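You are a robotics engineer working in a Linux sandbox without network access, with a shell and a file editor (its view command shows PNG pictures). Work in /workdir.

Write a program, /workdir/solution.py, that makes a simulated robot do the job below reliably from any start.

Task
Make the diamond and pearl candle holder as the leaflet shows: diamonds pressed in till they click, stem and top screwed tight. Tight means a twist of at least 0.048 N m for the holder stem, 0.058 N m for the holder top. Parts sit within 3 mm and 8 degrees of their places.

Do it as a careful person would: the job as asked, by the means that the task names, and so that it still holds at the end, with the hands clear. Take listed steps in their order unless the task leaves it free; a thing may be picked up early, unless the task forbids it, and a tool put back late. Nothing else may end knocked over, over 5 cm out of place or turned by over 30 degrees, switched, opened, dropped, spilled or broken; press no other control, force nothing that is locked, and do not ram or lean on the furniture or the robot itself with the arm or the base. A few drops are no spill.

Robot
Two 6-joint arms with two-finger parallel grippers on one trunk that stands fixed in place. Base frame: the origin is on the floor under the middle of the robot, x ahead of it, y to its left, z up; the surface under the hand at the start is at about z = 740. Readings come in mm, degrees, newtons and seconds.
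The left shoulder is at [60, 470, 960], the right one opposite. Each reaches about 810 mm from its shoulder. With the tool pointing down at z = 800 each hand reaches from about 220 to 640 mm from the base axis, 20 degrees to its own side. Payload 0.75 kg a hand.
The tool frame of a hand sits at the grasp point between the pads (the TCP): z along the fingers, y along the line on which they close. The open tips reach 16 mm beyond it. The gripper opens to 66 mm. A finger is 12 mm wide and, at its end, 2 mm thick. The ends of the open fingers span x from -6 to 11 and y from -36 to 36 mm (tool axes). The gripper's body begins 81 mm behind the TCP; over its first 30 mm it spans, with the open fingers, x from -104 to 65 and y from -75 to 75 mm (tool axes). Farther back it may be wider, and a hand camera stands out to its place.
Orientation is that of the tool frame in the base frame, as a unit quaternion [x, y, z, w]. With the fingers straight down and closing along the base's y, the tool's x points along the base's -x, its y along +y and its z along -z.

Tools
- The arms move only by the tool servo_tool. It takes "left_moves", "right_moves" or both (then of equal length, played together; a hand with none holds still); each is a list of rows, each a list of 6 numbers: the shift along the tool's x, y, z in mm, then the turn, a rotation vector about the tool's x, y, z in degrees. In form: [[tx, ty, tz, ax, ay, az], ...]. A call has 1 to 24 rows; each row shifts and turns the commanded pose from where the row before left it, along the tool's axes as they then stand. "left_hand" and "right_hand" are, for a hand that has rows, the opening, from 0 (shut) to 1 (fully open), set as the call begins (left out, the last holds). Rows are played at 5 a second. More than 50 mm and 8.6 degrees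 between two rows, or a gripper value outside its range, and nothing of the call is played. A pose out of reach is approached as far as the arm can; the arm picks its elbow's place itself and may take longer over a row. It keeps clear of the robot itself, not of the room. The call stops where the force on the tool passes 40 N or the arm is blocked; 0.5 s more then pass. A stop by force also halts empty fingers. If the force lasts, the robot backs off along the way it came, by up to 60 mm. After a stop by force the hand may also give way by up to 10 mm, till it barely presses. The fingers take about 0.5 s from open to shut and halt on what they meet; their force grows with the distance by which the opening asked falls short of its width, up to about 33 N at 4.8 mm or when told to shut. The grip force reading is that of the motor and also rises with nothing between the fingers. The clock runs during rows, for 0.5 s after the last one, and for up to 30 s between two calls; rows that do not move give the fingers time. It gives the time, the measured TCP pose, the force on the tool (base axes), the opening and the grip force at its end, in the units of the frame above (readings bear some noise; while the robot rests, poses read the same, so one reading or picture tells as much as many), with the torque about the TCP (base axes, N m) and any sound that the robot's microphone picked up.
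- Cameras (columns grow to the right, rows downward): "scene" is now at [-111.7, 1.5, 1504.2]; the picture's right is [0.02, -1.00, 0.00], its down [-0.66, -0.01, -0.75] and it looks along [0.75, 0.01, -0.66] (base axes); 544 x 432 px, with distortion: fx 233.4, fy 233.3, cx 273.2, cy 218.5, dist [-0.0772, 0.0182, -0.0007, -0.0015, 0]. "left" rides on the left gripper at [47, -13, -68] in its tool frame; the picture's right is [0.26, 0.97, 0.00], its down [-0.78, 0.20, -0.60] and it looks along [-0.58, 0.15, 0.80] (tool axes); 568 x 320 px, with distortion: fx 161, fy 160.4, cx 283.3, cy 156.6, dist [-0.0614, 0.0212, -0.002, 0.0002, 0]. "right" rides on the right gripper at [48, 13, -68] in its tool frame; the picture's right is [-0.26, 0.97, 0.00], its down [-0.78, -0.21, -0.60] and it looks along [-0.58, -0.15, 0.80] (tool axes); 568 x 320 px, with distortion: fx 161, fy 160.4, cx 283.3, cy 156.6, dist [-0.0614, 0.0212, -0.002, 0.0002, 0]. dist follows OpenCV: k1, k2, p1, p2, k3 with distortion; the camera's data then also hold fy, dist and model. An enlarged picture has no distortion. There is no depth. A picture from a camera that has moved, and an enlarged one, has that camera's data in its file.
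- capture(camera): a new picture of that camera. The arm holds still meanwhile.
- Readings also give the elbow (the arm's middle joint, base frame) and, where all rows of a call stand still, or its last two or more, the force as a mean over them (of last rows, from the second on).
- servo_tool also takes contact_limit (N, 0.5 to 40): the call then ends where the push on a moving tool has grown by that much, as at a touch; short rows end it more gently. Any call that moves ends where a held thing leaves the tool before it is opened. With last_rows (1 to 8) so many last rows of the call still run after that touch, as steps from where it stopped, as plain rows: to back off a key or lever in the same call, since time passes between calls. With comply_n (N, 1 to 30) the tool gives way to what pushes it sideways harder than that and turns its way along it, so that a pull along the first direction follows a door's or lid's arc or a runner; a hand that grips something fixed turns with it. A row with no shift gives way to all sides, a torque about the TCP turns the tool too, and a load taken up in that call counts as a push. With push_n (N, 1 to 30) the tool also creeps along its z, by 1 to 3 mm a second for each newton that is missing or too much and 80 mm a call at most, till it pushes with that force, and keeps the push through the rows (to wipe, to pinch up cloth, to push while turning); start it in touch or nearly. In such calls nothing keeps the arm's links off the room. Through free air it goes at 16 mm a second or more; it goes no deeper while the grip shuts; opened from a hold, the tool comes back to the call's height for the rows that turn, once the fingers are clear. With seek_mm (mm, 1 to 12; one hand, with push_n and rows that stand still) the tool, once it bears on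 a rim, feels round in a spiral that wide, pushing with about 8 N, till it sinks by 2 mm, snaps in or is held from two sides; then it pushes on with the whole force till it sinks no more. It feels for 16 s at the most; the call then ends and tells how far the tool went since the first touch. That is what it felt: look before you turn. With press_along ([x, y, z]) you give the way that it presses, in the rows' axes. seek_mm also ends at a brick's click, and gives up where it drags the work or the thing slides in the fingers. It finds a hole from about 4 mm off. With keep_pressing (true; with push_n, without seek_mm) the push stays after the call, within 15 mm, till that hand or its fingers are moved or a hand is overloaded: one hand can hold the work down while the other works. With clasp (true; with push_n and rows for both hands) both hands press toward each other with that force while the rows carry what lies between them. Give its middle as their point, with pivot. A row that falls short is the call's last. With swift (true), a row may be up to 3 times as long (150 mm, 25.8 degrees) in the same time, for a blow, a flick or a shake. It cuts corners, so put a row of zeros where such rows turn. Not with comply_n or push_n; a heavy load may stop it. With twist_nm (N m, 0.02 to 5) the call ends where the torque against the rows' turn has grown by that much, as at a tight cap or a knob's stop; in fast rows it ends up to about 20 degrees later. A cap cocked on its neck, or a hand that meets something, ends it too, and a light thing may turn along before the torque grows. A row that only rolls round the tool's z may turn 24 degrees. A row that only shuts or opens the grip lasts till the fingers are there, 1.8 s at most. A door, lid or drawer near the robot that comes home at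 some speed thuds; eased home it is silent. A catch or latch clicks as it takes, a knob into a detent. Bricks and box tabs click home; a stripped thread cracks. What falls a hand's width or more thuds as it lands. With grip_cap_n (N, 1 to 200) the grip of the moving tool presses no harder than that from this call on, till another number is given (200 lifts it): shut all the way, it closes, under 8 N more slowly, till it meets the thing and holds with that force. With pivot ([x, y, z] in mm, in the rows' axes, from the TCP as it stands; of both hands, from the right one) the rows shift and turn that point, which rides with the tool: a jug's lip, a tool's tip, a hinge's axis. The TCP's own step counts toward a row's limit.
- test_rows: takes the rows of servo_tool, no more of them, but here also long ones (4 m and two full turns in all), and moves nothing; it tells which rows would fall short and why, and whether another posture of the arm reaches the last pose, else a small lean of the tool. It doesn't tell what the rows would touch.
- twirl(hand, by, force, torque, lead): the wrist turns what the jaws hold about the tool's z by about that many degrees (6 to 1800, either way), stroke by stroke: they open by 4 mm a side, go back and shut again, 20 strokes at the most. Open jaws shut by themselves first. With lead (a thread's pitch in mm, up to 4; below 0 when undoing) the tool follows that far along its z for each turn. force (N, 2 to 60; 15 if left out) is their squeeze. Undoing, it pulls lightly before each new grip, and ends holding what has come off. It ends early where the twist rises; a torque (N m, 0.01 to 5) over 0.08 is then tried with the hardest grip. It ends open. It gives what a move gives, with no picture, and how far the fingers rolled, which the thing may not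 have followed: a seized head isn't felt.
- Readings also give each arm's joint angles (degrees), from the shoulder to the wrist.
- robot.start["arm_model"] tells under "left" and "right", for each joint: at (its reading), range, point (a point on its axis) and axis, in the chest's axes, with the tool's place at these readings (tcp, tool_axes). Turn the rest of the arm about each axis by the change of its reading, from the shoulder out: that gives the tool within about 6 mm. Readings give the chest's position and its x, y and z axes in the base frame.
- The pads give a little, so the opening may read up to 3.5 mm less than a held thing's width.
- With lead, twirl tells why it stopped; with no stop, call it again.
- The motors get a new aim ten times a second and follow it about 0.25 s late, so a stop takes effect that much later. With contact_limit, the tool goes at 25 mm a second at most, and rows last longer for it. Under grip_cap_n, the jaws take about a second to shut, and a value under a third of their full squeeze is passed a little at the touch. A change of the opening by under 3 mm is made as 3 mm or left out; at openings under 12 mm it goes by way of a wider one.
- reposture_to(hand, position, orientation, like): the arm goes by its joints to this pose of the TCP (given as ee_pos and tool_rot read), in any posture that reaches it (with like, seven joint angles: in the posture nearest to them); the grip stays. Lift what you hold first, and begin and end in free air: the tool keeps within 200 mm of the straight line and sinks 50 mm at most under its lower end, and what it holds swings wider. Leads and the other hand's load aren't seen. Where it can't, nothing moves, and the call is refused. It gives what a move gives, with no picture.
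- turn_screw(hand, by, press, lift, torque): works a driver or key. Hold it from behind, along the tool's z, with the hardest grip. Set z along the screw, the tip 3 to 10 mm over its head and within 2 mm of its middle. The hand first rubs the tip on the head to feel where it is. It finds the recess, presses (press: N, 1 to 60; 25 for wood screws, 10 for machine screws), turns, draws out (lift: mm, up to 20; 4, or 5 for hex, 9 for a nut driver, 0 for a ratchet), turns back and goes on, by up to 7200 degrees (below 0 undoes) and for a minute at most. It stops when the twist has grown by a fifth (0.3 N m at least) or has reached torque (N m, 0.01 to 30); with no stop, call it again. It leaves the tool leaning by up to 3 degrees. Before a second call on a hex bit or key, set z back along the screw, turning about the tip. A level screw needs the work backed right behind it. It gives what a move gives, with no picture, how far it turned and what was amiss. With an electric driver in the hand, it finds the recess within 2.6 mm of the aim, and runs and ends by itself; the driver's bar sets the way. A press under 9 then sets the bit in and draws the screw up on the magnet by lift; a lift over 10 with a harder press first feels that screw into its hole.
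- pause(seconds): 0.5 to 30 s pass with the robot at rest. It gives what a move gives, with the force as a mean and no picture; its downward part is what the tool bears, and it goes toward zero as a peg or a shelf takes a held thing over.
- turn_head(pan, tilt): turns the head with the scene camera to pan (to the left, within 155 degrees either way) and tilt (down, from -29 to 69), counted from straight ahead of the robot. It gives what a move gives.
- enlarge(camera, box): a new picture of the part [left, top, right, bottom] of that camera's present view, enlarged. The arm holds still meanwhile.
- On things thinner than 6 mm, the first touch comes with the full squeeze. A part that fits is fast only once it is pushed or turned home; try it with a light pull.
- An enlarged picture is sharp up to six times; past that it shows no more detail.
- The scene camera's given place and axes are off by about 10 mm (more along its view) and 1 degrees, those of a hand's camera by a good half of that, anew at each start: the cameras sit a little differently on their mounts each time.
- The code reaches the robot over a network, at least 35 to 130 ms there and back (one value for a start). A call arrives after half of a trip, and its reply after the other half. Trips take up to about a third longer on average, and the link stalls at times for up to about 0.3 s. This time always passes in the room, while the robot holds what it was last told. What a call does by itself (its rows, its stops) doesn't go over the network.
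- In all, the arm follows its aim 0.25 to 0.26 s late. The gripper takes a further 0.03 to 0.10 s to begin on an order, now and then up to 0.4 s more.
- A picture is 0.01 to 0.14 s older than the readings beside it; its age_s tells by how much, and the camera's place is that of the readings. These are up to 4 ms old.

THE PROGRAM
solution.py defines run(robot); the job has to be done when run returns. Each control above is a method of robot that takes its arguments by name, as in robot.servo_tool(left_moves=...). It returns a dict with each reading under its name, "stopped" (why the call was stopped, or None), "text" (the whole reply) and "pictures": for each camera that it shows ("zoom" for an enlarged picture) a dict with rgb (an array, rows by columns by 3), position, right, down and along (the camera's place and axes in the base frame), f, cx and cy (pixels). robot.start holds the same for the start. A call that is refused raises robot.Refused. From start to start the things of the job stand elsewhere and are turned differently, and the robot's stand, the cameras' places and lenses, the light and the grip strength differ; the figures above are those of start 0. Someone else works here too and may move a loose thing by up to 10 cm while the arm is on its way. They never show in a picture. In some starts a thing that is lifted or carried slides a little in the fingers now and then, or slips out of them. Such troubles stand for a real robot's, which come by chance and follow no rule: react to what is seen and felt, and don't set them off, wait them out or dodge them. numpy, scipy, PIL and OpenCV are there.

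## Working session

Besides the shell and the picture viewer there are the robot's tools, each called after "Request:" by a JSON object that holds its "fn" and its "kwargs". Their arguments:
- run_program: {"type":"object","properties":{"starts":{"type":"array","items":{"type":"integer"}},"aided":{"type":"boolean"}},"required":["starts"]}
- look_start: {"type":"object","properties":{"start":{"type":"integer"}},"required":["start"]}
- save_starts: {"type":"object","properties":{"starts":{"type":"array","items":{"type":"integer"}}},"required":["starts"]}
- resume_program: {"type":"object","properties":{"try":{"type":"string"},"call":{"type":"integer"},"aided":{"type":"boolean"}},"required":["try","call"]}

Start 0 reads:
time: 0.0
left_ee_pos: [319.9, 149.8, 1018.6]
left_tool_rot: [0.001, 1.0, 0.005, -0.004]
left_force: [-0.6, 0.9, 0.6]
left_wrist_torque: [0.0, -0.03, -0.01]
left_finger_gap: 65.9
left_grip_force: 0.1
left_joint angles: [50.9, 11.1, 0.0, 83.6, 0.0, 86.2, 50.8]
left_elbow: [133.0, 380.1, 1242.8]
right_ee_pos: [375.5, -181.5, 1010.8]
right_tool_rot: [-0.003, 1.0, -0.005, -0.005]
right_force: [-0.1, -0.6, -0.3]
right_wrist_torque: [0.04, -0.02, 0.03]
right_finger_gap: 65.9
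right_grip_force: 0.1
right_joint angles: [42.5, 14.2, 0.0, 80.7, 0.0, 86.0, 42.1]
right_elbow: [157.2, -381.1, 1236.1]
chest position: [0.1, 0.1, 960.0]
chest axes: [[1.0, 0.0, 0.0], [0.0, 1.0, 0.0], [0.0, 0.0, 1.0]]
head pan, tilt: [0.9, 41.4]
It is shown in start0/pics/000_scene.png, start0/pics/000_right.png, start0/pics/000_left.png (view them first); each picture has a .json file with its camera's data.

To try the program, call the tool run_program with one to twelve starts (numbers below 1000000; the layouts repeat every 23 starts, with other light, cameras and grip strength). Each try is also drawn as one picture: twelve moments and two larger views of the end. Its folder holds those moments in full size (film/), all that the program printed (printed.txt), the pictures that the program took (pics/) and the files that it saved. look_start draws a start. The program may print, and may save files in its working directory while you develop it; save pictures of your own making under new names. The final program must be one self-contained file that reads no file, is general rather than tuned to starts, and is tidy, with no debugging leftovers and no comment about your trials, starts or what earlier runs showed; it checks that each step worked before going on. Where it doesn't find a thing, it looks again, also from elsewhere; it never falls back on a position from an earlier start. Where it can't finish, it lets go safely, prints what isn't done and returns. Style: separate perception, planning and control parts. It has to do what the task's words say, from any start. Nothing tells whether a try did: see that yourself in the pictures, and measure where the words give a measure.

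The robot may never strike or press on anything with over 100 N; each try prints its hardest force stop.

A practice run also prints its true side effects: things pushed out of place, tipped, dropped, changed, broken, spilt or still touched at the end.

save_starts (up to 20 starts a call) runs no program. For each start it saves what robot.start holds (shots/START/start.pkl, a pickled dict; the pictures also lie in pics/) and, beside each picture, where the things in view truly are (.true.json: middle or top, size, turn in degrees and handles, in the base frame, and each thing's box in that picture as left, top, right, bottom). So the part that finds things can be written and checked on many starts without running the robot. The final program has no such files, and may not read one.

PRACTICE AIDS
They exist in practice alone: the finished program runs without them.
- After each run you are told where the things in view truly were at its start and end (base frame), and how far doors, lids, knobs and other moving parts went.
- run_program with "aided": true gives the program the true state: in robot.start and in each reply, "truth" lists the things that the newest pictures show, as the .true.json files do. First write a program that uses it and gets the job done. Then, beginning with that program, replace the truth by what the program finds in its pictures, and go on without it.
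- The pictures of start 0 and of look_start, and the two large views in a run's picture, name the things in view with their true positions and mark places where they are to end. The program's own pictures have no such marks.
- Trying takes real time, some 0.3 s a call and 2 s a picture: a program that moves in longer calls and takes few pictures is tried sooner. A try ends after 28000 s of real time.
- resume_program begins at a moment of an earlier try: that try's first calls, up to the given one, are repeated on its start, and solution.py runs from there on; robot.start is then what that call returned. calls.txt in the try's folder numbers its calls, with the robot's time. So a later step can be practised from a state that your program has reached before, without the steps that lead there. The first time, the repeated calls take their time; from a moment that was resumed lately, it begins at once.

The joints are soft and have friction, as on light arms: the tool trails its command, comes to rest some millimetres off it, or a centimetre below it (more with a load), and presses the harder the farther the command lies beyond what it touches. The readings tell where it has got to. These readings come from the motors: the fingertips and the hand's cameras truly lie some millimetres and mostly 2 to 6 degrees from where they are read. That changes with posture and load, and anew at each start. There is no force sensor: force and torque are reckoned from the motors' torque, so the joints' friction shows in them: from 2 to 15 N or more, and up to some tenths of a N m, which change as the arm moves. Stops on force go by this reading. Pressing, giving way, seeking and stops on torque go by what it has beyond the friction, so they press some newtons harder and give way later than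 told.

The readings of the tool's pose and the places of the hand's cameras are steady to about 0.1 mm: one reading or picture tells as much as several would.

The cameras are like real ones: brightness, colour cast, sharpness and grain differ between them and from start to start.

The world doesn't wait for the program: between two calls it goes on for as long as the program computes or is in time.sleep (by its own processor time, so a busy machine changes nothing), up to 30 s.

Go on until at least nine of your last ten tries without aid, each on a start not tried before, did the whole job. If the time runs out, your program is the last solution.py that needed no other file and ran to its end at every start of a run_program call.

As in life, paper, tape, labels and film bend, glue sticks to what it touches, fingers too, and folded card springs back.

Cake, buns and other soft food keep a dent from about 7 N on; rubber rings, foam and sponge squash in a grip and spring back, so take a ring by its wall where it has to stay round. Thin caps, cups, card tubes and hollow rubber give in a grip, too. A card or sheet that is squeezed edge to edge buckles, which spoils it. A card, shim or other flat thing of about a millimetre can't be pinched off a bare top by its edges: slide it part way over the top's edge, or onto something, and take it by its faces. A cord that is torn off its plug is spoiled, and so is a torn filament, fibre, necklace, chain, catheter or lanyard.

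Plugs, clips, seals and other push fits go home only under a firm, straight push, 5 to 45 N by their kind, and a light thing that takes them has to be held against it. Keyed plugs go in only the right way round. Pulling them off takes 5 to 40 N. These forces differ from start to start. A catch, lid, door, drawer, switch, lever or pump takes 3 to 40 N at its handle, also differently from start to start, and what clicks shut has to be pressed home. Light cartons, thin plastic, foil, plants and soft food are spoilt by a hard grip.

```bash
cd /workdir; ls -laR . | head -50; cat start0/pics/*.json; nproc; free -g; python3 -V
```

```text
.:
total 16
drwxr-xr-x  4 agent agent 4096 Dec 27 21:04 .
drwxr-xr-x 22 root  root  4096 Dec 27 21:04 ..
drwxr-xr-x  2 agent agent 4096 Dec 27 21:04 pics
drwxr-xr-x  3 agent agent 4096 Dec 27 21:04 start0

./pics:
total 8
drwxr-xr-x 2 agent agent 4096 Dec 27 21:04 .
drwxr-xr-x 4 agent agent 4096 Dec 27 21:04 ..

./start0:
total 12
drwxr-xr-x 3 agent agent 4096 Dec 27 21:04 .
drwxr-xr-x 4 agent agent 4096 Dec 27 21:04 ..
drwxr-xr-x 2 agent agent 4096 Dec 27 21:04 pics

./start0/pics:
total 852
drwxr-xr-x 2 agent agent   4096 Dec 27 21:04 .
drwxr-xr-x 3 agent agent   4096 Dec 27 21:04 ..
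-rw-r--r-- 1 agent agent    274 Jan  1  1970 000_left.json
-rw-r--r-- 1 agent agent 243169 Jan  1  1970 000_left.png
-rw-r--r-- 1 agent agent    275 Jan  1  1970 000_right.json
-rw-r--r-- 1 agent agent 252233 Jan  1  1970 000_right.png
-rw-r--r-- 1 agent agent    275 Jan  1  1970 000_scene.json
-rw-r--r-- 1 agent agent 349697 Jan  1  1970 000_scene.png
{"position": [273.5, 137.2, 1086.4], "right": [-0.2537, 0.9672, 0.0129], "down": [0.7824, 0.1974, 0.5907], "along": [0.5688, 0.1599, -0.8068], "f": 161.0, "cx": 283.3, "cy": 156.6, "fy": 160.4, "dist": [-0.0614, 0.0212, -0.002, 0.0002, 0], "model": "radial", "age_s": 0.075}{"position": [329.3, -169.3, 1079.3], "right": [0.2511, 0.9679, -0.0134], "down": [0.7833, -0.1951, 0.5903], "along": [0.5687, -0.1587, -0.8071], "f": 161.0, "cx": 283.3, "cy": 156.6, "fy": 160.4, "dist": [-0.0614, 0.0212, -0.002, 0.0002, 0], "model": "radial", "age_s": 0.1}{"position": [-111.7, 1.5, 1504.2], "right": [0.0159, -0.9999, 0.0], "down": [-0.6619, -0.0105, -0.7496], "along": [0.7495, 0.0119, -0.6619], "f": 233.4, "cx": 273.2, "cy": 218.5, "fy": 233.3, "dist": [-0.0772, 0.0182, -0.0007, -0.0015, 0], "model": "radial", "age_s": 0.092}2
               total        used        free      shared  buff/cache   available
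Mem:               3           0           3           0           0           3
Swap:              0           0           0
Python 3.13.15
```

View /workdir/start0/pics/000_scene.png

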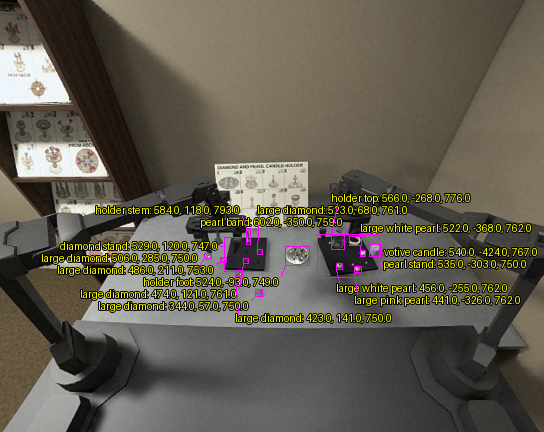

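View /workdir/start0/pics/000_right.png

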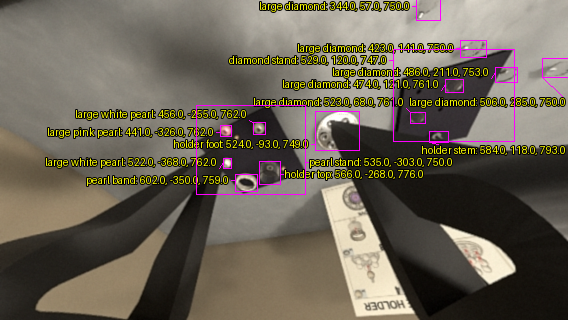

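View /workdir/start0/pics/000_left.png

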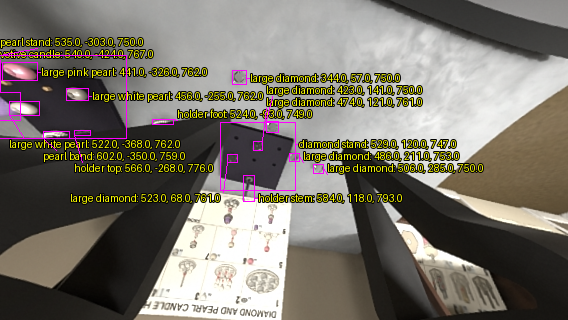

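Request:
{"fn": "save_starts", "kwargs": {"starts": [0,1,2,3,4,5,6,7,8,9,10,11,12,13,14,15,16,17,18,19]}}

```text
shots/0: start.pkl, pics/000_scene.true.json, pics/000_right.true.json, pics/000_left.true.json
shots/1: start.pkl, pics/000_scene.true.json, pics/000_right.true.json, pics/000_left.true.json
shots/2: start.pkl, pics/000_scene.true.json, pics/000_right.true.json, pics/000_left.true.json
shots/3: start.pkl, pics/000_scene.true.json, pics/000_right.true.json, pics/000_left.true.json
shots/4: start.pkl, pics/000_scene.true.json, pics/000_right.true.json, pics/000_left.true.json
shots/5: start.pkl, pics/000_scene.true.json, pics/000_right.true.json, pics/000_left.true.json
shots/6: start.pkl, pics/000_scene.true.json, pics/000_right.true.json, pics/000_left.true.json
shots/7: start.pkl, pics/000_scene.true.json, pics/000_right.true.json, pics/000_left.true.json
shots/8: start.pkl, pics/000_scene.true.json, pics/000_right.true.json, pics/000_left.true.json
shots/9: start.pkl, pics/000_scene.true.json, pics/000_right.true.json, pics/000_left.true.json
shots/10: start.pkl, pics/000_scene.true.json, pics/000_right.true.json, pics/000_left.true.json
shots/11: start.pkl, pics/000_scene.true.json, pics/000_right.true.json, pics/000_left.true.json
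shots/12: start.pkl, pics/000_scene.true.json, pics/000_right.true.json, pics/000_left.true.json
shots/13: start.pkl, pics/000_scene.true.json, pics/000_right.true.json, pics/000_left.true.json
shots/14: start.pkl, pics/000_scene.true.json, pics/000_right.true.json, pics/000_left.true.json
shots/15: start.pkl, pics/000_scene.true.json, pics/000_right.true.json, pics/000_left.true.json
shots/16: start.pkl, pics/000_scene.true.json, pics/000_right.true.json, pics/000_left.true.json
shots/17: start.pkl, pics/000_scene.true.json, pics/000_right.true.json, pics/000_left.true.json
shots/18: start.pkl, pics/000_scene.true.json, pics/000_right.true.json, pics/000_left.true.json
shots/19: start.pkl, pics/000_scene.true.json, pics/000_right.true.json, pics/000_left.true.json
```

```bash
cd /workdir; cat > solution.py <<'E'
import numpy as np, json
def run(robot):
    s=robot.start
    print(s.keys())
    for k,v in s.items():
        if k!='pictures': print(k, v)
    print(dir(robot))
    for box in ([210,155,315,225],[215,160,265,197],[260,160,310,197],[215,190,265,227],[260,190,310,227],[190,215,290,300],[275,220,390,290],[0,0,130,130],[0,100,130,220]):
        r=robot.enlarge(camera='scene',box=box)
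        print(r['text'])
        print({k:(v if k!='rgb' else v.shape) for k,v in r['pictures']['zoom'].items()})
E
```

```text
(no output)
```

Request:
{"fn": "run_program", "kwargs": {"starts": [0], "aided": true}}

```text
start 0: the program ran to its end; ended at 1 s after 9 calls; force stops 0; side effects: none; picture: runs/002_start0/film.png
truly, at the start (base frame, mm): holder foot middle [524.0, -93.0, 749.0], turned 24.0 degrees; large white pearl middle [456.0, -255.0, 762.0], turned -80.0 degrees; large pink pearl middle [441.0, -326.0, 762.0], turned 176.0 degrees; large white pearl middle [522.0, -368.0, 762.0], turned -18.0 degrees; pearl band middle [602.0, -350.0, 759.0], turned -80.0 degrees; votive candle middle [540.0, -424.0, 767.0], turned 127.0 degrees; large diamond middle [506.0, 285.0, 750.0], turned -106.0 degrees; large diamond middle [474.0, 121.0, 761.0], turned -91.0 degrees; large diamond middle [344.0, 57.0, 750.0], turned -37.0 degrees; large diamond middle [486.0, 211.0, 753.0], turned 117.0 degrees; large diamond middle [423.0, 141.0, 750.0], turned -111.0 degrees; large diamond middle [523.0, 68.0, 761.0], turned -91.0 degrees; holder stem middle [584.0, 118.0, 793.0], turned -91.0 degrees; holder top middle [566.0, -268.0, 776.0], turned -34.0 degrees; pearl stand middle [535.0, -303.0, 750.0], turned -80.0 degrees; diamond stand middle [529.0, 120.0, 747.0], turned -91.0 degrees
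truly, at the end (base frame, mm): holder foot middle [524.0, -93.0, 749.0], turned 24.0 degrees; large white pearl middle [456.0, -255.0, 762.0], turned -80.0 degrees; large pink pearl middle [441.0, -326.0, 762.0], turned 176.0 degrees; large white pearl middle [522.0, -368.0, 762.0], turned -18.0 degrees; pearl band middle [602.0, -350.0, 759.0], turned -80.0 degrees; votive candle middle [540.0, -424.0, 767.0], turned 127.0 degrees; large diamond middle [506.0, 285.0, 750.0], turned -106.0 degrees; large diamond middle [474.0, 121.0, 761.0], turned -91.0 degrees; large diamond middle [344.0, 57.0, 750.0], turned -37.0 degrees; large diamond middle [486.0, 211.0, 753.0], turned 117.0 degrees; large diamond middle [423.0, 141.0, 750.0], turned -111.0 degrees; large diamond middle [523.0, 68.0, 761.0], turned -91.0 degrees; holder stem middle [584.0, 118.0, 793.0], turned -91.0 degrees; holder top middle [566.0, -268.0, 776.0], turned -34.0 degrees; pearl stand middle [535.0, -303.0, 750.0], turned -80.0 degrees; diamond stand middle [529.0, 120.0, 747.0], turned -91.0 degrees
ts own
{'position': array([-1.1170e+02,  1.5000e+00,  1.5042e+03]), 'right': array([ 0.0159, -0.9999,  0.    ]), 'down': array([-0.6619, -0.0105, -0.7496]), 'along': array([ 0.7495,  0.0119, -0.6619]), 'f': 2520.2, 'cx': 632.9, 'cy': 652.2, 'age_s': 0.089, 'rgb': (435, 544, 3)}
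10.82 times; it has an f, cx and cy of its own
{'position': array([-1.1170e+02,  1.5000e+00,  1.5042e+03]), 'right': array([ 0.0159, -0.9999,  0.    ]), 'down': array([-0.6619, -0.0105, -0.7496]), 'along': array([ 0.7495,  0.0119, -0.6619]), 'f': 2524.6, 'cx': 143.0, 'cy': 652.5, 'age_s': 0.07, 'rgb': (435, 544, 3)}
10.84 times; it has an f, cx and cy of its own
{'position': array([-1.1170e+02,  1.5000e+00,  1.5042e+03]), 'right': array([ 0.0159, -0.9999,  0.    ]), 'down': array([-0.6619, -0.0105, -0.7496]), 'along': array([ 0.7495,  0.0119, -0.6619]), 'f': 2529.0, 'cx': 633.2, 'cy': 326.2, 'age_s': 0.083, 'rgb': (435, 544, 3)}
10.84 times; it has an f, cx and cy of its own
{'position': array([-1.1170e+02,  1.5000e+00,  1.5042e+03]), 'right': array([ 0.0159, -0.9999,  0.    ]), 'down': array([-0.6619, -0.0105, -0.7496]), 'along': array([ 0.7495,  0.0119, -0.6619]), 'f': 2529.0, 'cx': 143.3, 'cy': 326.2, 'age_s': 0.097, 'rgb': (435, 544, 3)}
5.03 times; it has an f, cx and cy of its own
{'position': array([-1.1170e+02,  1.5000e+00,  1.5042e+03]), 'right': array([ 0.0159, -0.9999,  0.    ]), 'down': array([-0.6619, -0.0105, -0.7496]), 'along': array([ 0.7495,  0.0119, -0.6619]), 'f': 1173.4, 'cx': 441.9, 'cy': 17.5, 'age_s': 0.1, 'rgb': (435, 544, 3)}
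4.59 times; it has an f, cx and cy of its own
{'position': array([-1.1170e+02,  1.5000e+00,  1.5042e+03]), 'right': array([ 0.0159, -0.9999,  0.    ]), 'down': array([-0.6619, -0.0105, -0.7496]), 'along': array([ 0.7495,  0.0119, -0.6619]), 'f': 1071.8, 'cx': -8.6, 'cy': 45.1, 'age_s': 0.081, 'rgb': (435, 544, 3)}
3.00 times; it has an f, cx and cy of its own
{'position': array([-1.1170e+02,  1.5000e+00,  1.5042e+03]), 'right': array([ 0.0159, -0.9999,  0.    ]), 'down': array([-0.6619, -0.0105, -0.7496]), 'along': array([ 0.7495,  0.0119, -0.6619]), 'f': 701.3, 'cx': 895.0, 'cy': 710.5, 'age_s': 0.095, 'rgb': (435, 544, 3)}
3.35 times; it has an f, cx and cy of its own
{'position': array([-1.1170e+02,  1.5000e+00,  1.5042e+03]), 'right': array([ 0.0159, -0.9999,  0.    ]), 'down': array([-0.6619, -0.0105, -0.7496]), 'along': array([ 0.7495,  0.0119, -0.6619]), 'f': 781.7, 'cx': 997.7, 'cy': 428.6, 'age_s': 0.098, 'rgb': (435, 544, 3)}
```

```bash
cd /workdir; ls -R runs | head -60; head -c 9000 runs/002_start0/printed.txt; cat runs/002_start0/calls.txt; cat shots/0/pics/000_scene.true.json; ls shots/0 shots/0/pics
```

```text
runs:
002_start0

runs/002_start0:
calls.txt
film
film.png
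pics
printed.txt
solution.py

runs/002_start0/film:
00_0s.png
01_0s.png
02_0s.png
03_0s.png
04_0s.png
05_0s.png
06_1s.png
07_1s.png
08_1s.png
09_1s.png
10_1s.png
11_1s.png

runs/002_start0/pics:
000_left.json
000_left.png
000_right.json
000_right.png
000_scene.json
000_scene.png
001_zoom.json
001_zoom.png
002_zoom.json
002_zoom.png
003_zoom.json
003_zoom.png
004_zoom.json
004_zoom.png
005_zoom.json
005_zoom.png
006_zoom.json
006_zoom.png
007_zoom.json
007_zoom.png
008_zoom.json
008_zoom.png
009_zoom.json
009_zoom.png
dict_keys(['stopped', 'text', 'time', 'left_ee_pos', 'left_tool_rot', 'left_force', 'left_wrist_torque', 'left_finger_gap', 'left_grip_force', 'left_joint angles', 'left_elbow', 'right_ee_pos', 'right_tool_rot', 'right_force', 'right_wrist_torque', 'right_finger_gap', 'right_grip_force', 'right_joint angles', 'right_elbow', 'chest position', 'chest axes', 'head pan, tilt', 'truth', 'pictures', 'arm_model'])
stopped None
text time: 0.0
left_ee_pos: [319.9, 149.8, 1018.6]
left_tool_rot: [0.001, 1.0, 0.005, -0.004]
left_force: [-0.6, 0.9, 0.6]
left_wrist_torque: [0.0, -0.03, -0.01]
left_finger_gap: 65.9
left_grip_force: 0.1
left_joint angles: [50.9, 11.1, 0.0, 83.6, 0.0, 86.2, 50.8]
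left_elbow: [133.0, 380.1, 1242.8]
right_ee_pos: [375.5, -181.5, 1010.8]
right_tool_rot: [-0.003, 1.0, -0.005, -0.005]
right_force: [-0.1, -0.6, -0.3]
right_wrist_torque: [0.04, -0.02, 0.03]
right_finger_gap: 65.9
right_grip_force: 0.1
right_joint angles: [42.5, 14.2, 0.0, 80.7, 0.0, 86.0, 42.1]
right_elbow: [157.2, -381.1, 1236.1]
chest position: [0.1, 0.1, 960.0]
chest axes: [[1.0, 0.0, 0.0], [0.0, 1.0, 0.0], [0.0, 0.0, 1.0]]
head pan, tilt: [0.9, 41.4]
time 0.0
left_ee_pos [319.9, 149.8, 1018.6]
left_tool_rot [0.001, 1.0, 0.005, -0.004]
left_force [-0.6, 0.9, 0.6]
left_wrist_torque [0.0, -0.03, -0.01]
left_finger_gap 65.9
left_grip_force 0.1
left_joint angles [50.9, 11.1, 0.0, 83.6, 0.0, 86.2, 50.8]
left_elbow [133.0, 380.1, 1242.8]
right_ee_pos [375.5, -181.5, 1010.8]
right_tool_rot [-0.003, 1.0, -0.005, -0.005]
right_force [-0.1, -0.6, -0.3]
right_wrist_torque [0.04, -0.02, 0.03]
right_finger_gap 65.9
right_grip_force 0.1
right_joint angles [42.5, 14.2, 0.0, 80.7, 0.0, 86.0, 42.1]
right_elbow [157.2, -381.1, 1236.1]
chest position [0.1, 0.1, 960.0]
chest axes [[1.0, 0.0, 0.0], [0.0, 1.0, 0.0], [0.0, 0.0, 1.0]]
head pan, tilt [0.9, 41.4]
truth [{'name': 'holder foot', 'centre': [524.0, -93.0, 749.0], 'size': [100.0, 100.0, 18.0], 'yaw': 24.0, 'tilt': 0, 'foot_top_z': [740.0, 758.0]}, {'name': 'large white pearl', 'centre': [456.0, -255.0, 762.0], 'size': [22.0, 23.0, 21.0], 'yaw': -80.0, 'tilt': 0, 'foot_top_z': [752.0, 773.0]}, {'name': 'large pink pearl', 'centre': [441.0, -326.0, 762.0], 'size': [22.0, 23.0, 21.0], 'yaw': 176.0, 'tilt': 0, 'foot_top_z': [752.0, 773.0]}, {'name': 'large white pearl', 'centre': [522.0, -368.0, 762.0], 'size': [22.0, 23.0, 21.0], 'yaw': -18.0, 'tilt': 0, 'foot_top_z': [752.0, 773.0]}, {'name': 'pearl band', 'centre': [602.0, -350.0,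 759.0], 'size': [57.0, 57.0, 14.0], 'yaw': -80.0, 'tilt': 0, 'foot_top_z': [752.0, 765.0]}, {'name': 'votive candle', 'centre': [540.0, -424.0, 767.0], 'size': [36.0, 36.0, 55.0], 'yaw': 127.0, 'tilt': 0, 'foot_top_z': [740.0, 795.0]}, {'name': 'large diamond', 'centre': [506.0, 285.0, 750.0], 'size': [21.0, 22.0, 27.0], 'yaw': -106.0, 'tilt': 90, 'foot_top_z': [740.0, 761.0]}, {'name': 'large diamond', 'centre': [474.0, 121.0, 761.0], 'size': [21.0, 22.0, 27.0], 'yaw': -91.0, 'tilt': 0, 'foot_top_z': [748.0, 775.0]}, {'name': 'large diamond', 'centre': [344.0, 57.0, 750.0], 'size': [21.0, 22.0, 27.0], 'yaw': -37.0, 'tilt': 90, 'foot_top_z': [740.0, 761.0]}, {'name': 'large diamond', 'centre': [486.0, 211.0, 753.0], 'size': [21.0, 22.0, 27.0], 'yaw': 117.0, 'tilt': 114, 'foot_top_z': [734.0, 772.0]}, {'name': 'large diamond', 'centre': [423.0, 141.0, 750.0], 'size': [21.0, 22.0, 27.0], 'yaw': -111.0, 'tilt': 90, 'foot_top_z': [740.0, 761.0]}, {'name': 'large diamond', 'centre': [523.0, 68.0, 761.0], 'size': [21.0, 22.0, 27.0], 'yaw': -91.0, 'tilt': 0, 'foot_top_z': [748.0, 775.0]}, {'name': 'holder stem', 'centre': [584.0, 118.0, 793.0], 'size': [18.0, 18.0, 89.0], 'yaw': -91.0, 'tilt': 0, 'foot_top_z': [748.0, 837.0]}, {'name': 'holder top', 'centre': [566.0, -268.0, 776.0], 'size': [52.0, 52.0, 48.0], 'yaw': -34.0, 'tilt': 0, 'foot_top_z': [752.0, 800.0]}, {'name': 'pearl stand', 'centre': [535.0, -303.0, 750.0], 'size': [200.0, 200.0, 20.0], 'yaw': -80.0, 'tilt': 0, 'foot_top_z': [740.0, 760.0]}, {'name': 'diamond stand', 'centre': [529.0, 120.0, 747.0], 'size': [160.0, 170.0, 15.0], 'yaw': -91.0, 'tilt': 0, 'foot_top_z': [740.0, 755.0]}]
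arm_model {'left': {'at': [50.92, 11.13, 0.0, 83.55, 0.03, 86.19, 50.75], 'range': [[-175.0, 175.0], [-104.0, 70.0], [0.0, 0.0], [2.0, 178.0], [-175.0, 175.0], [-105.0, 126.0], [-175.0, 175.0]], 'point': [[60.0, 470.0, -48.0], [60.0, 470.0, 0.0], [60.0, 470.0, 0.0], [133.3, 379.7, 282.9], [259.0, 224.9, 266.5], [321.8, 147.6, 258.4], [320.8, 148.8, 153.7]], 'axis': [[0.0, 0.0, -1.0], [0.7763, 0.6304, 0.0], [0.0, 0.0, 0.0], [0.7763, 0.6304, 0.0], [-0.6283, 0.7737, 0.0816], [0.7763, 0.6304, -0.0006], [0.01, -0.0114, 0.9999]], 'slides': [False, False, False, False, False, False, False], 'tcp': [319.9, 149.8, 58.7], 'tool_axes': [[-1.0, 0.0021, 0.0092], [0.0022, 0.9999, 0.0113], [-0.0092, 0.0114, -0.9999]]}, 'right': {'at': [42.46, 14.24, 0.0, 80.65, -0.02, 85.95, 42.15], 'range': [[-175.0, 175.0], [-104.0, 70.0], [0.0, 0.0], [2.0, 178.0], [-175.0, 175.0], [-105.0, 126.0], [-175.0, 175.0]], 'point': [[60.0, -470.0, -48.1], [60.0, -470.0, 0.0], [60.0, -470.0, 0.0], [157.0, -381.2, 276.1], [304.0, -246.7, 259.1], [377.5, -179.5, 250.6], [376.4, -180.5, 145.8]], 'axis': [[0.0, 0.0, 1.0], [-0.675, 0.7378, 0.0], [0.0, 0.0, 0.0], [-0.675, 0.7378, 0.0], [0.7351, 0.6726, -0.0852], [-0.6751, 0.7378, -0.0004], [-0.0106, -0.0102, -0.9999]], 'slides': [False, False, False, False, False, False, False], 'tcp': [375.5, -181.5, 50.8], 'tool_axes': [[-0.9999, -0.0046, 0.0099], [-0.0047, 0.9999, -0.0102], [-0.0098, -0.0102, -0.9999]]}}
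['Refused', '__class__', '__delattr__', '__dict__', '__dir__', '__doc__', '__eq__', '__firstlineno__', '__format__', '__ge__', '__getattr__', '__getattribute__', '__getstate__', '__gt__', '__hash__', '__init__', '__init_subclass__', '__le__', '__lt__', '__module__', '__ne__', '__new__', '__reduce__', '__reduce_ex__', '__repr__', '__setattr__', '__sizeof__', '__static_attributes__', '__str__', '__subclasshook__', '__weakref__', '_answer', '_n', 'start']
5.13 times; it has an f, cx and cy of its own
{'position': array([-1.1170e+02,  1.5000e+00,  1.5042e+03]), 'right': array([ 0.0159, -0.9999,  0.    ]), 'down': array([-0.6619, -0.0105, -0.7496]), 'along': array([ 0.7495,  0.0119, -0.6619]), 'f': 1197.6, 'cx': 327.2, 'cy': 365.2, 'age_s': 0.085, 'rgb': (435, 544, 3)}
10.80 times; it has an f, cx and cy of its own
{'position': array([-1.1170e+02,  1.5000e+00,  1.5042e+03]), 'right': array([ 0.0159, -0.9999,  0.    ]), 'down': array([-0.6619, -0.0105, -0.7496]), 'along': array([ 0.7495,  0.0119, -0.6619]), 'f': 2520.2, 'cx': 632.9, 'cy': 652.2, 'age_s': 0.089, 'rgb': (435, 544, 3)}
10.82 times; it has an f, cx and cy of its own
{'position': array([-1.1170e+02,  1.5000e+00,  1.5042e+03]), 'right': array([ 0.0159, -0.9999,  0.    ]), 'down': array([-0.6619, -0.0105, -0.7496]), 'along': array([ 0.7495,  0.0119, -0.6619]), 'f': 2524.6, 'cx': 143.0, 'cy': 652.5, 'age_s': 0.07, 'rgb': (435, 544, 3)}
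10.84 times; it has an f, cx and cy of its own
{'position': array([-1.1170e+02,  1.5000e+00,  1.5042e+03]), 'right': array([ 0.0159, -0.9999,  0.    ]), 'down': array([-0.6619, -0.0105, -0.7496]), 'along': array([ 0.7495,  0.0119, -0.6619]), 'f': 2529.0, 'cx': 633.2, 'cy': 326.2, 'age_s': 0.083, 'rgb': (435, 544, 3)}
10.84 times; it has an f, cx and cy of its own
{'position': array([-1.1170e+02,  1.5000e+00,  1.5042e+03]), 'right': array([ 0.0159, -0.9999,  0.    ]), 'down': array([-0.6619, -0.0105, -0.7496]), 'along': array([ 0.7495,  0.0119, -0.6619]), 'f': 2529.0, 'cx': 143.3, 'cy': 326.2, 'age_s': 0.097, 'rgb': (435, 544, 3)}
5.03 times; it has an f, cx and cy of its own
{'position': array([-1.1170e+02,  1.5000e+00,  1.5042e+03]), 'right': array([ 0.0159, -0.9999,  0.    ]), 'down': array([-0.6619, -0.0105, -0.7496]), 'along': array([ 0.7495,  0.0119, -0.6619]), 'f': 1173.4, 'cx': 441.9, 'cy': 17.5, 'age_s': 0.1, 'rgb': (435, 544, 3)}
4.59 times; it has an f, cx and cy of its own
{'position': array([-1.1170e+02,  1.5000e+00,  1.5042e+03]), 'right': array([ 0.0159, -0.9999,  0.    ]), 'down': array([-0.6619, -0.0105, -0.7496]), 'along': array([ 0.7495,  0.0119, -0.6619]), 'f': 1071.8, 'cx': -8.6, 'cy': 45.1, 'age_s': 0.081, 'rgb': (435, 544, 3)}
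3.00 times; it has an f, cx and cy of its own
{'position': array([-1.1170e+02,  1.5000e+00,  1.5042e+03]), 'right': array([ 0.0159, -0.9999,  0.    ]), 'down': array([-0.6619, -0.0105, -0.7496]), 'along': array([ 0.7495,  0.0119, -0.6619]), 'f': 701.3, 'cx': 895.0, 'cy': 710.5, 'age_s': 0.095, 'rgb': (435, 544, 3)}
3.35 times; it has an f, cx and cy of its own
{'position': array([-1.1170e+02,  1.5000e+00,  1.5042e+03]), 'right': array([ 0.0159, -0.9999,  0.    ]), 'down': array([-0.6619, -0.0105, -0.7496]), 'along': array([ 0.7495,  0.0119, -0.6619]), 'f': 781.7, 'cx': 997.7, 'cy': 428.6, 'age_s': 0.098, 'rgb': (435, 544, 3)}
1 0.1 s enlarge
2 0.1 s enlarge
3 0.2 s enlarge
4 0.3 s enlarge
5 0.4 s enlarge
6 0.4 s enlarge
7 0.5 s enlarge
8 0.6 s enlarge
9 0.7 s enlarge
{"time_s": 0.0, "things": [{"name": "holder foot", "centre": [524.0, -93.0, 749.0], "size": [100.0, 100.0, 18.0], "yaw": 24.0, "tilt": 0, "foot_top_z": [740.0, 758.0], "box": [285, 246, 309, 265]}, {"name": "large white pearl", "centre": [456.0, -255.0, 762.0], "size": [22.0, 23.0, 21.0], "yaw": -80.0, "tilt": 0, "foot_top_z": [752.0, 773.0], "box": [336, 263, 342, 269]}, {"name": "large pink pearl", "centre": [441.0, -326.0, 762.0], "size": [22.0, 23.0, 21.0], "yaw": 176.0, "tilt": 0, "foot_top_z": [752.0, 773.0], "box": [354, 266, 361, 272]}, {"name": "large white pearl", "centre": [522.0, -368.0, 762.0], "size": [22.0, 23.0, 21.0], "yaw": -18.0, "tilt": 0, "foot_top_z": [752.0, 773.0], "box": [360, 250, 365, 256]}, {"name": "pearl band", "centre": [602.0, -350.0, 759.0], "size": [57.0, 57.0, 14.0], "yaw": -80.0, "tilt": 0, "foot_top_z": [752.0, 765.0], "box": [349, 236, 361, 245]}, {"name": "votive candle", "centre": [540.0, -424.0, 767.0], "size": [36.0, 36.0, 55.0], "yaw": 127.0, "tilt": 0, "foot_top_z":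 [740.0, 795.0], "box": [369, 244, 380, 256]}, {"name": "large diamond", "centre": [506.0, 285.0, 750.0], "size": [21.0, 22.0, 27.0], "yaw": -106.0, "tilt": 90, "foot_top_z": [740.0, 761.0], "box": [204, 253, 211, 258]}, {"name": "large diamond", "centre": [474.0, 121.0, 761.0], "size": [21.0, 22.0, 27.0], "yaw": -91.0, "tilt": 0, "foot_top_z": [748.0, 775.0], "box": [243, 258, 248, 263]}, {"name": "large diamond", "centre": [344.0, 57.0, 750.0], "size": [21.0, 22.0, 27.0], "yaw": -37.0, "tilt": 90, "foot_top_z": [740.0, 761.0], "box": [255, 289, 262, 296]}, {"name": "large diamond", "centre": [486.0, 211.0, 753.0], "size": [21.0, 22.0, 27.0], "yaw": 117.0, "tilt": 114, "foot_top_z": [734.0, 772.0], "box": [220, 257, 226, 262]}, {"name": "large diamond", "centre": [423.0, 141.0, 750.0], "size": [21.0, 22.0, 27.0], "yaw": -111.0, "tilt": 90, "foot_top_z": [740.0, 761.0], "box": [235, 270, 242, 276]}, {"name": "large diamond", "centre": [523.0, 68.0, 761.0], "size": [21.0, 22.0, 27.0], "yaw": -91.0, "tilt": 0, "foot_top_z": [748.0, 775.0], "box": [257, 249, 262, 254]}, {"name": "holder stem", "centre": [584.0, 118.0, 793.0], "size": [18.0, 18.0, 89.0], "yaw": -91.0, "tilt": 0, "foot_top_z": [748.0, 837.0], "box": [246, 228, 250, 244]}, {"name": "holder top", "centre": [566.0, -268.0, 776.0], "size": [52.0, 52.0, 48.0], "yaw": -34.0, "tilt": 0, "foot_top_z": [752.0, 800.0], "box": [331, 235, 344, 249]}, {"name": "pearl stand", "centre": [535.0, -303.0, 750.0], "size": [200.0, 200.0, 20.0], "yaw": -80.0, "tilt": 0, "foot_top_z": [740.0, 760.0], "box": [317, 234, 379, 277]}, {"name": "diamond stand", "centre": [529.0, 120.0, 747.0], "size": [160.0, 170.0, 15.0], "yaw": -91.0, "tilt": 0, "foot_top_z": [740.0, 755.0], "box": [224, 237, 267, 271]}]}shots/0:
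pics
start.pkl

shots/0/pics:
000_left.json
000_left.png
000_left.true.json
000_right.json
000_right.png
000_right.true.json
000_scene.json
000_scene.png
000_scene.true.json
```

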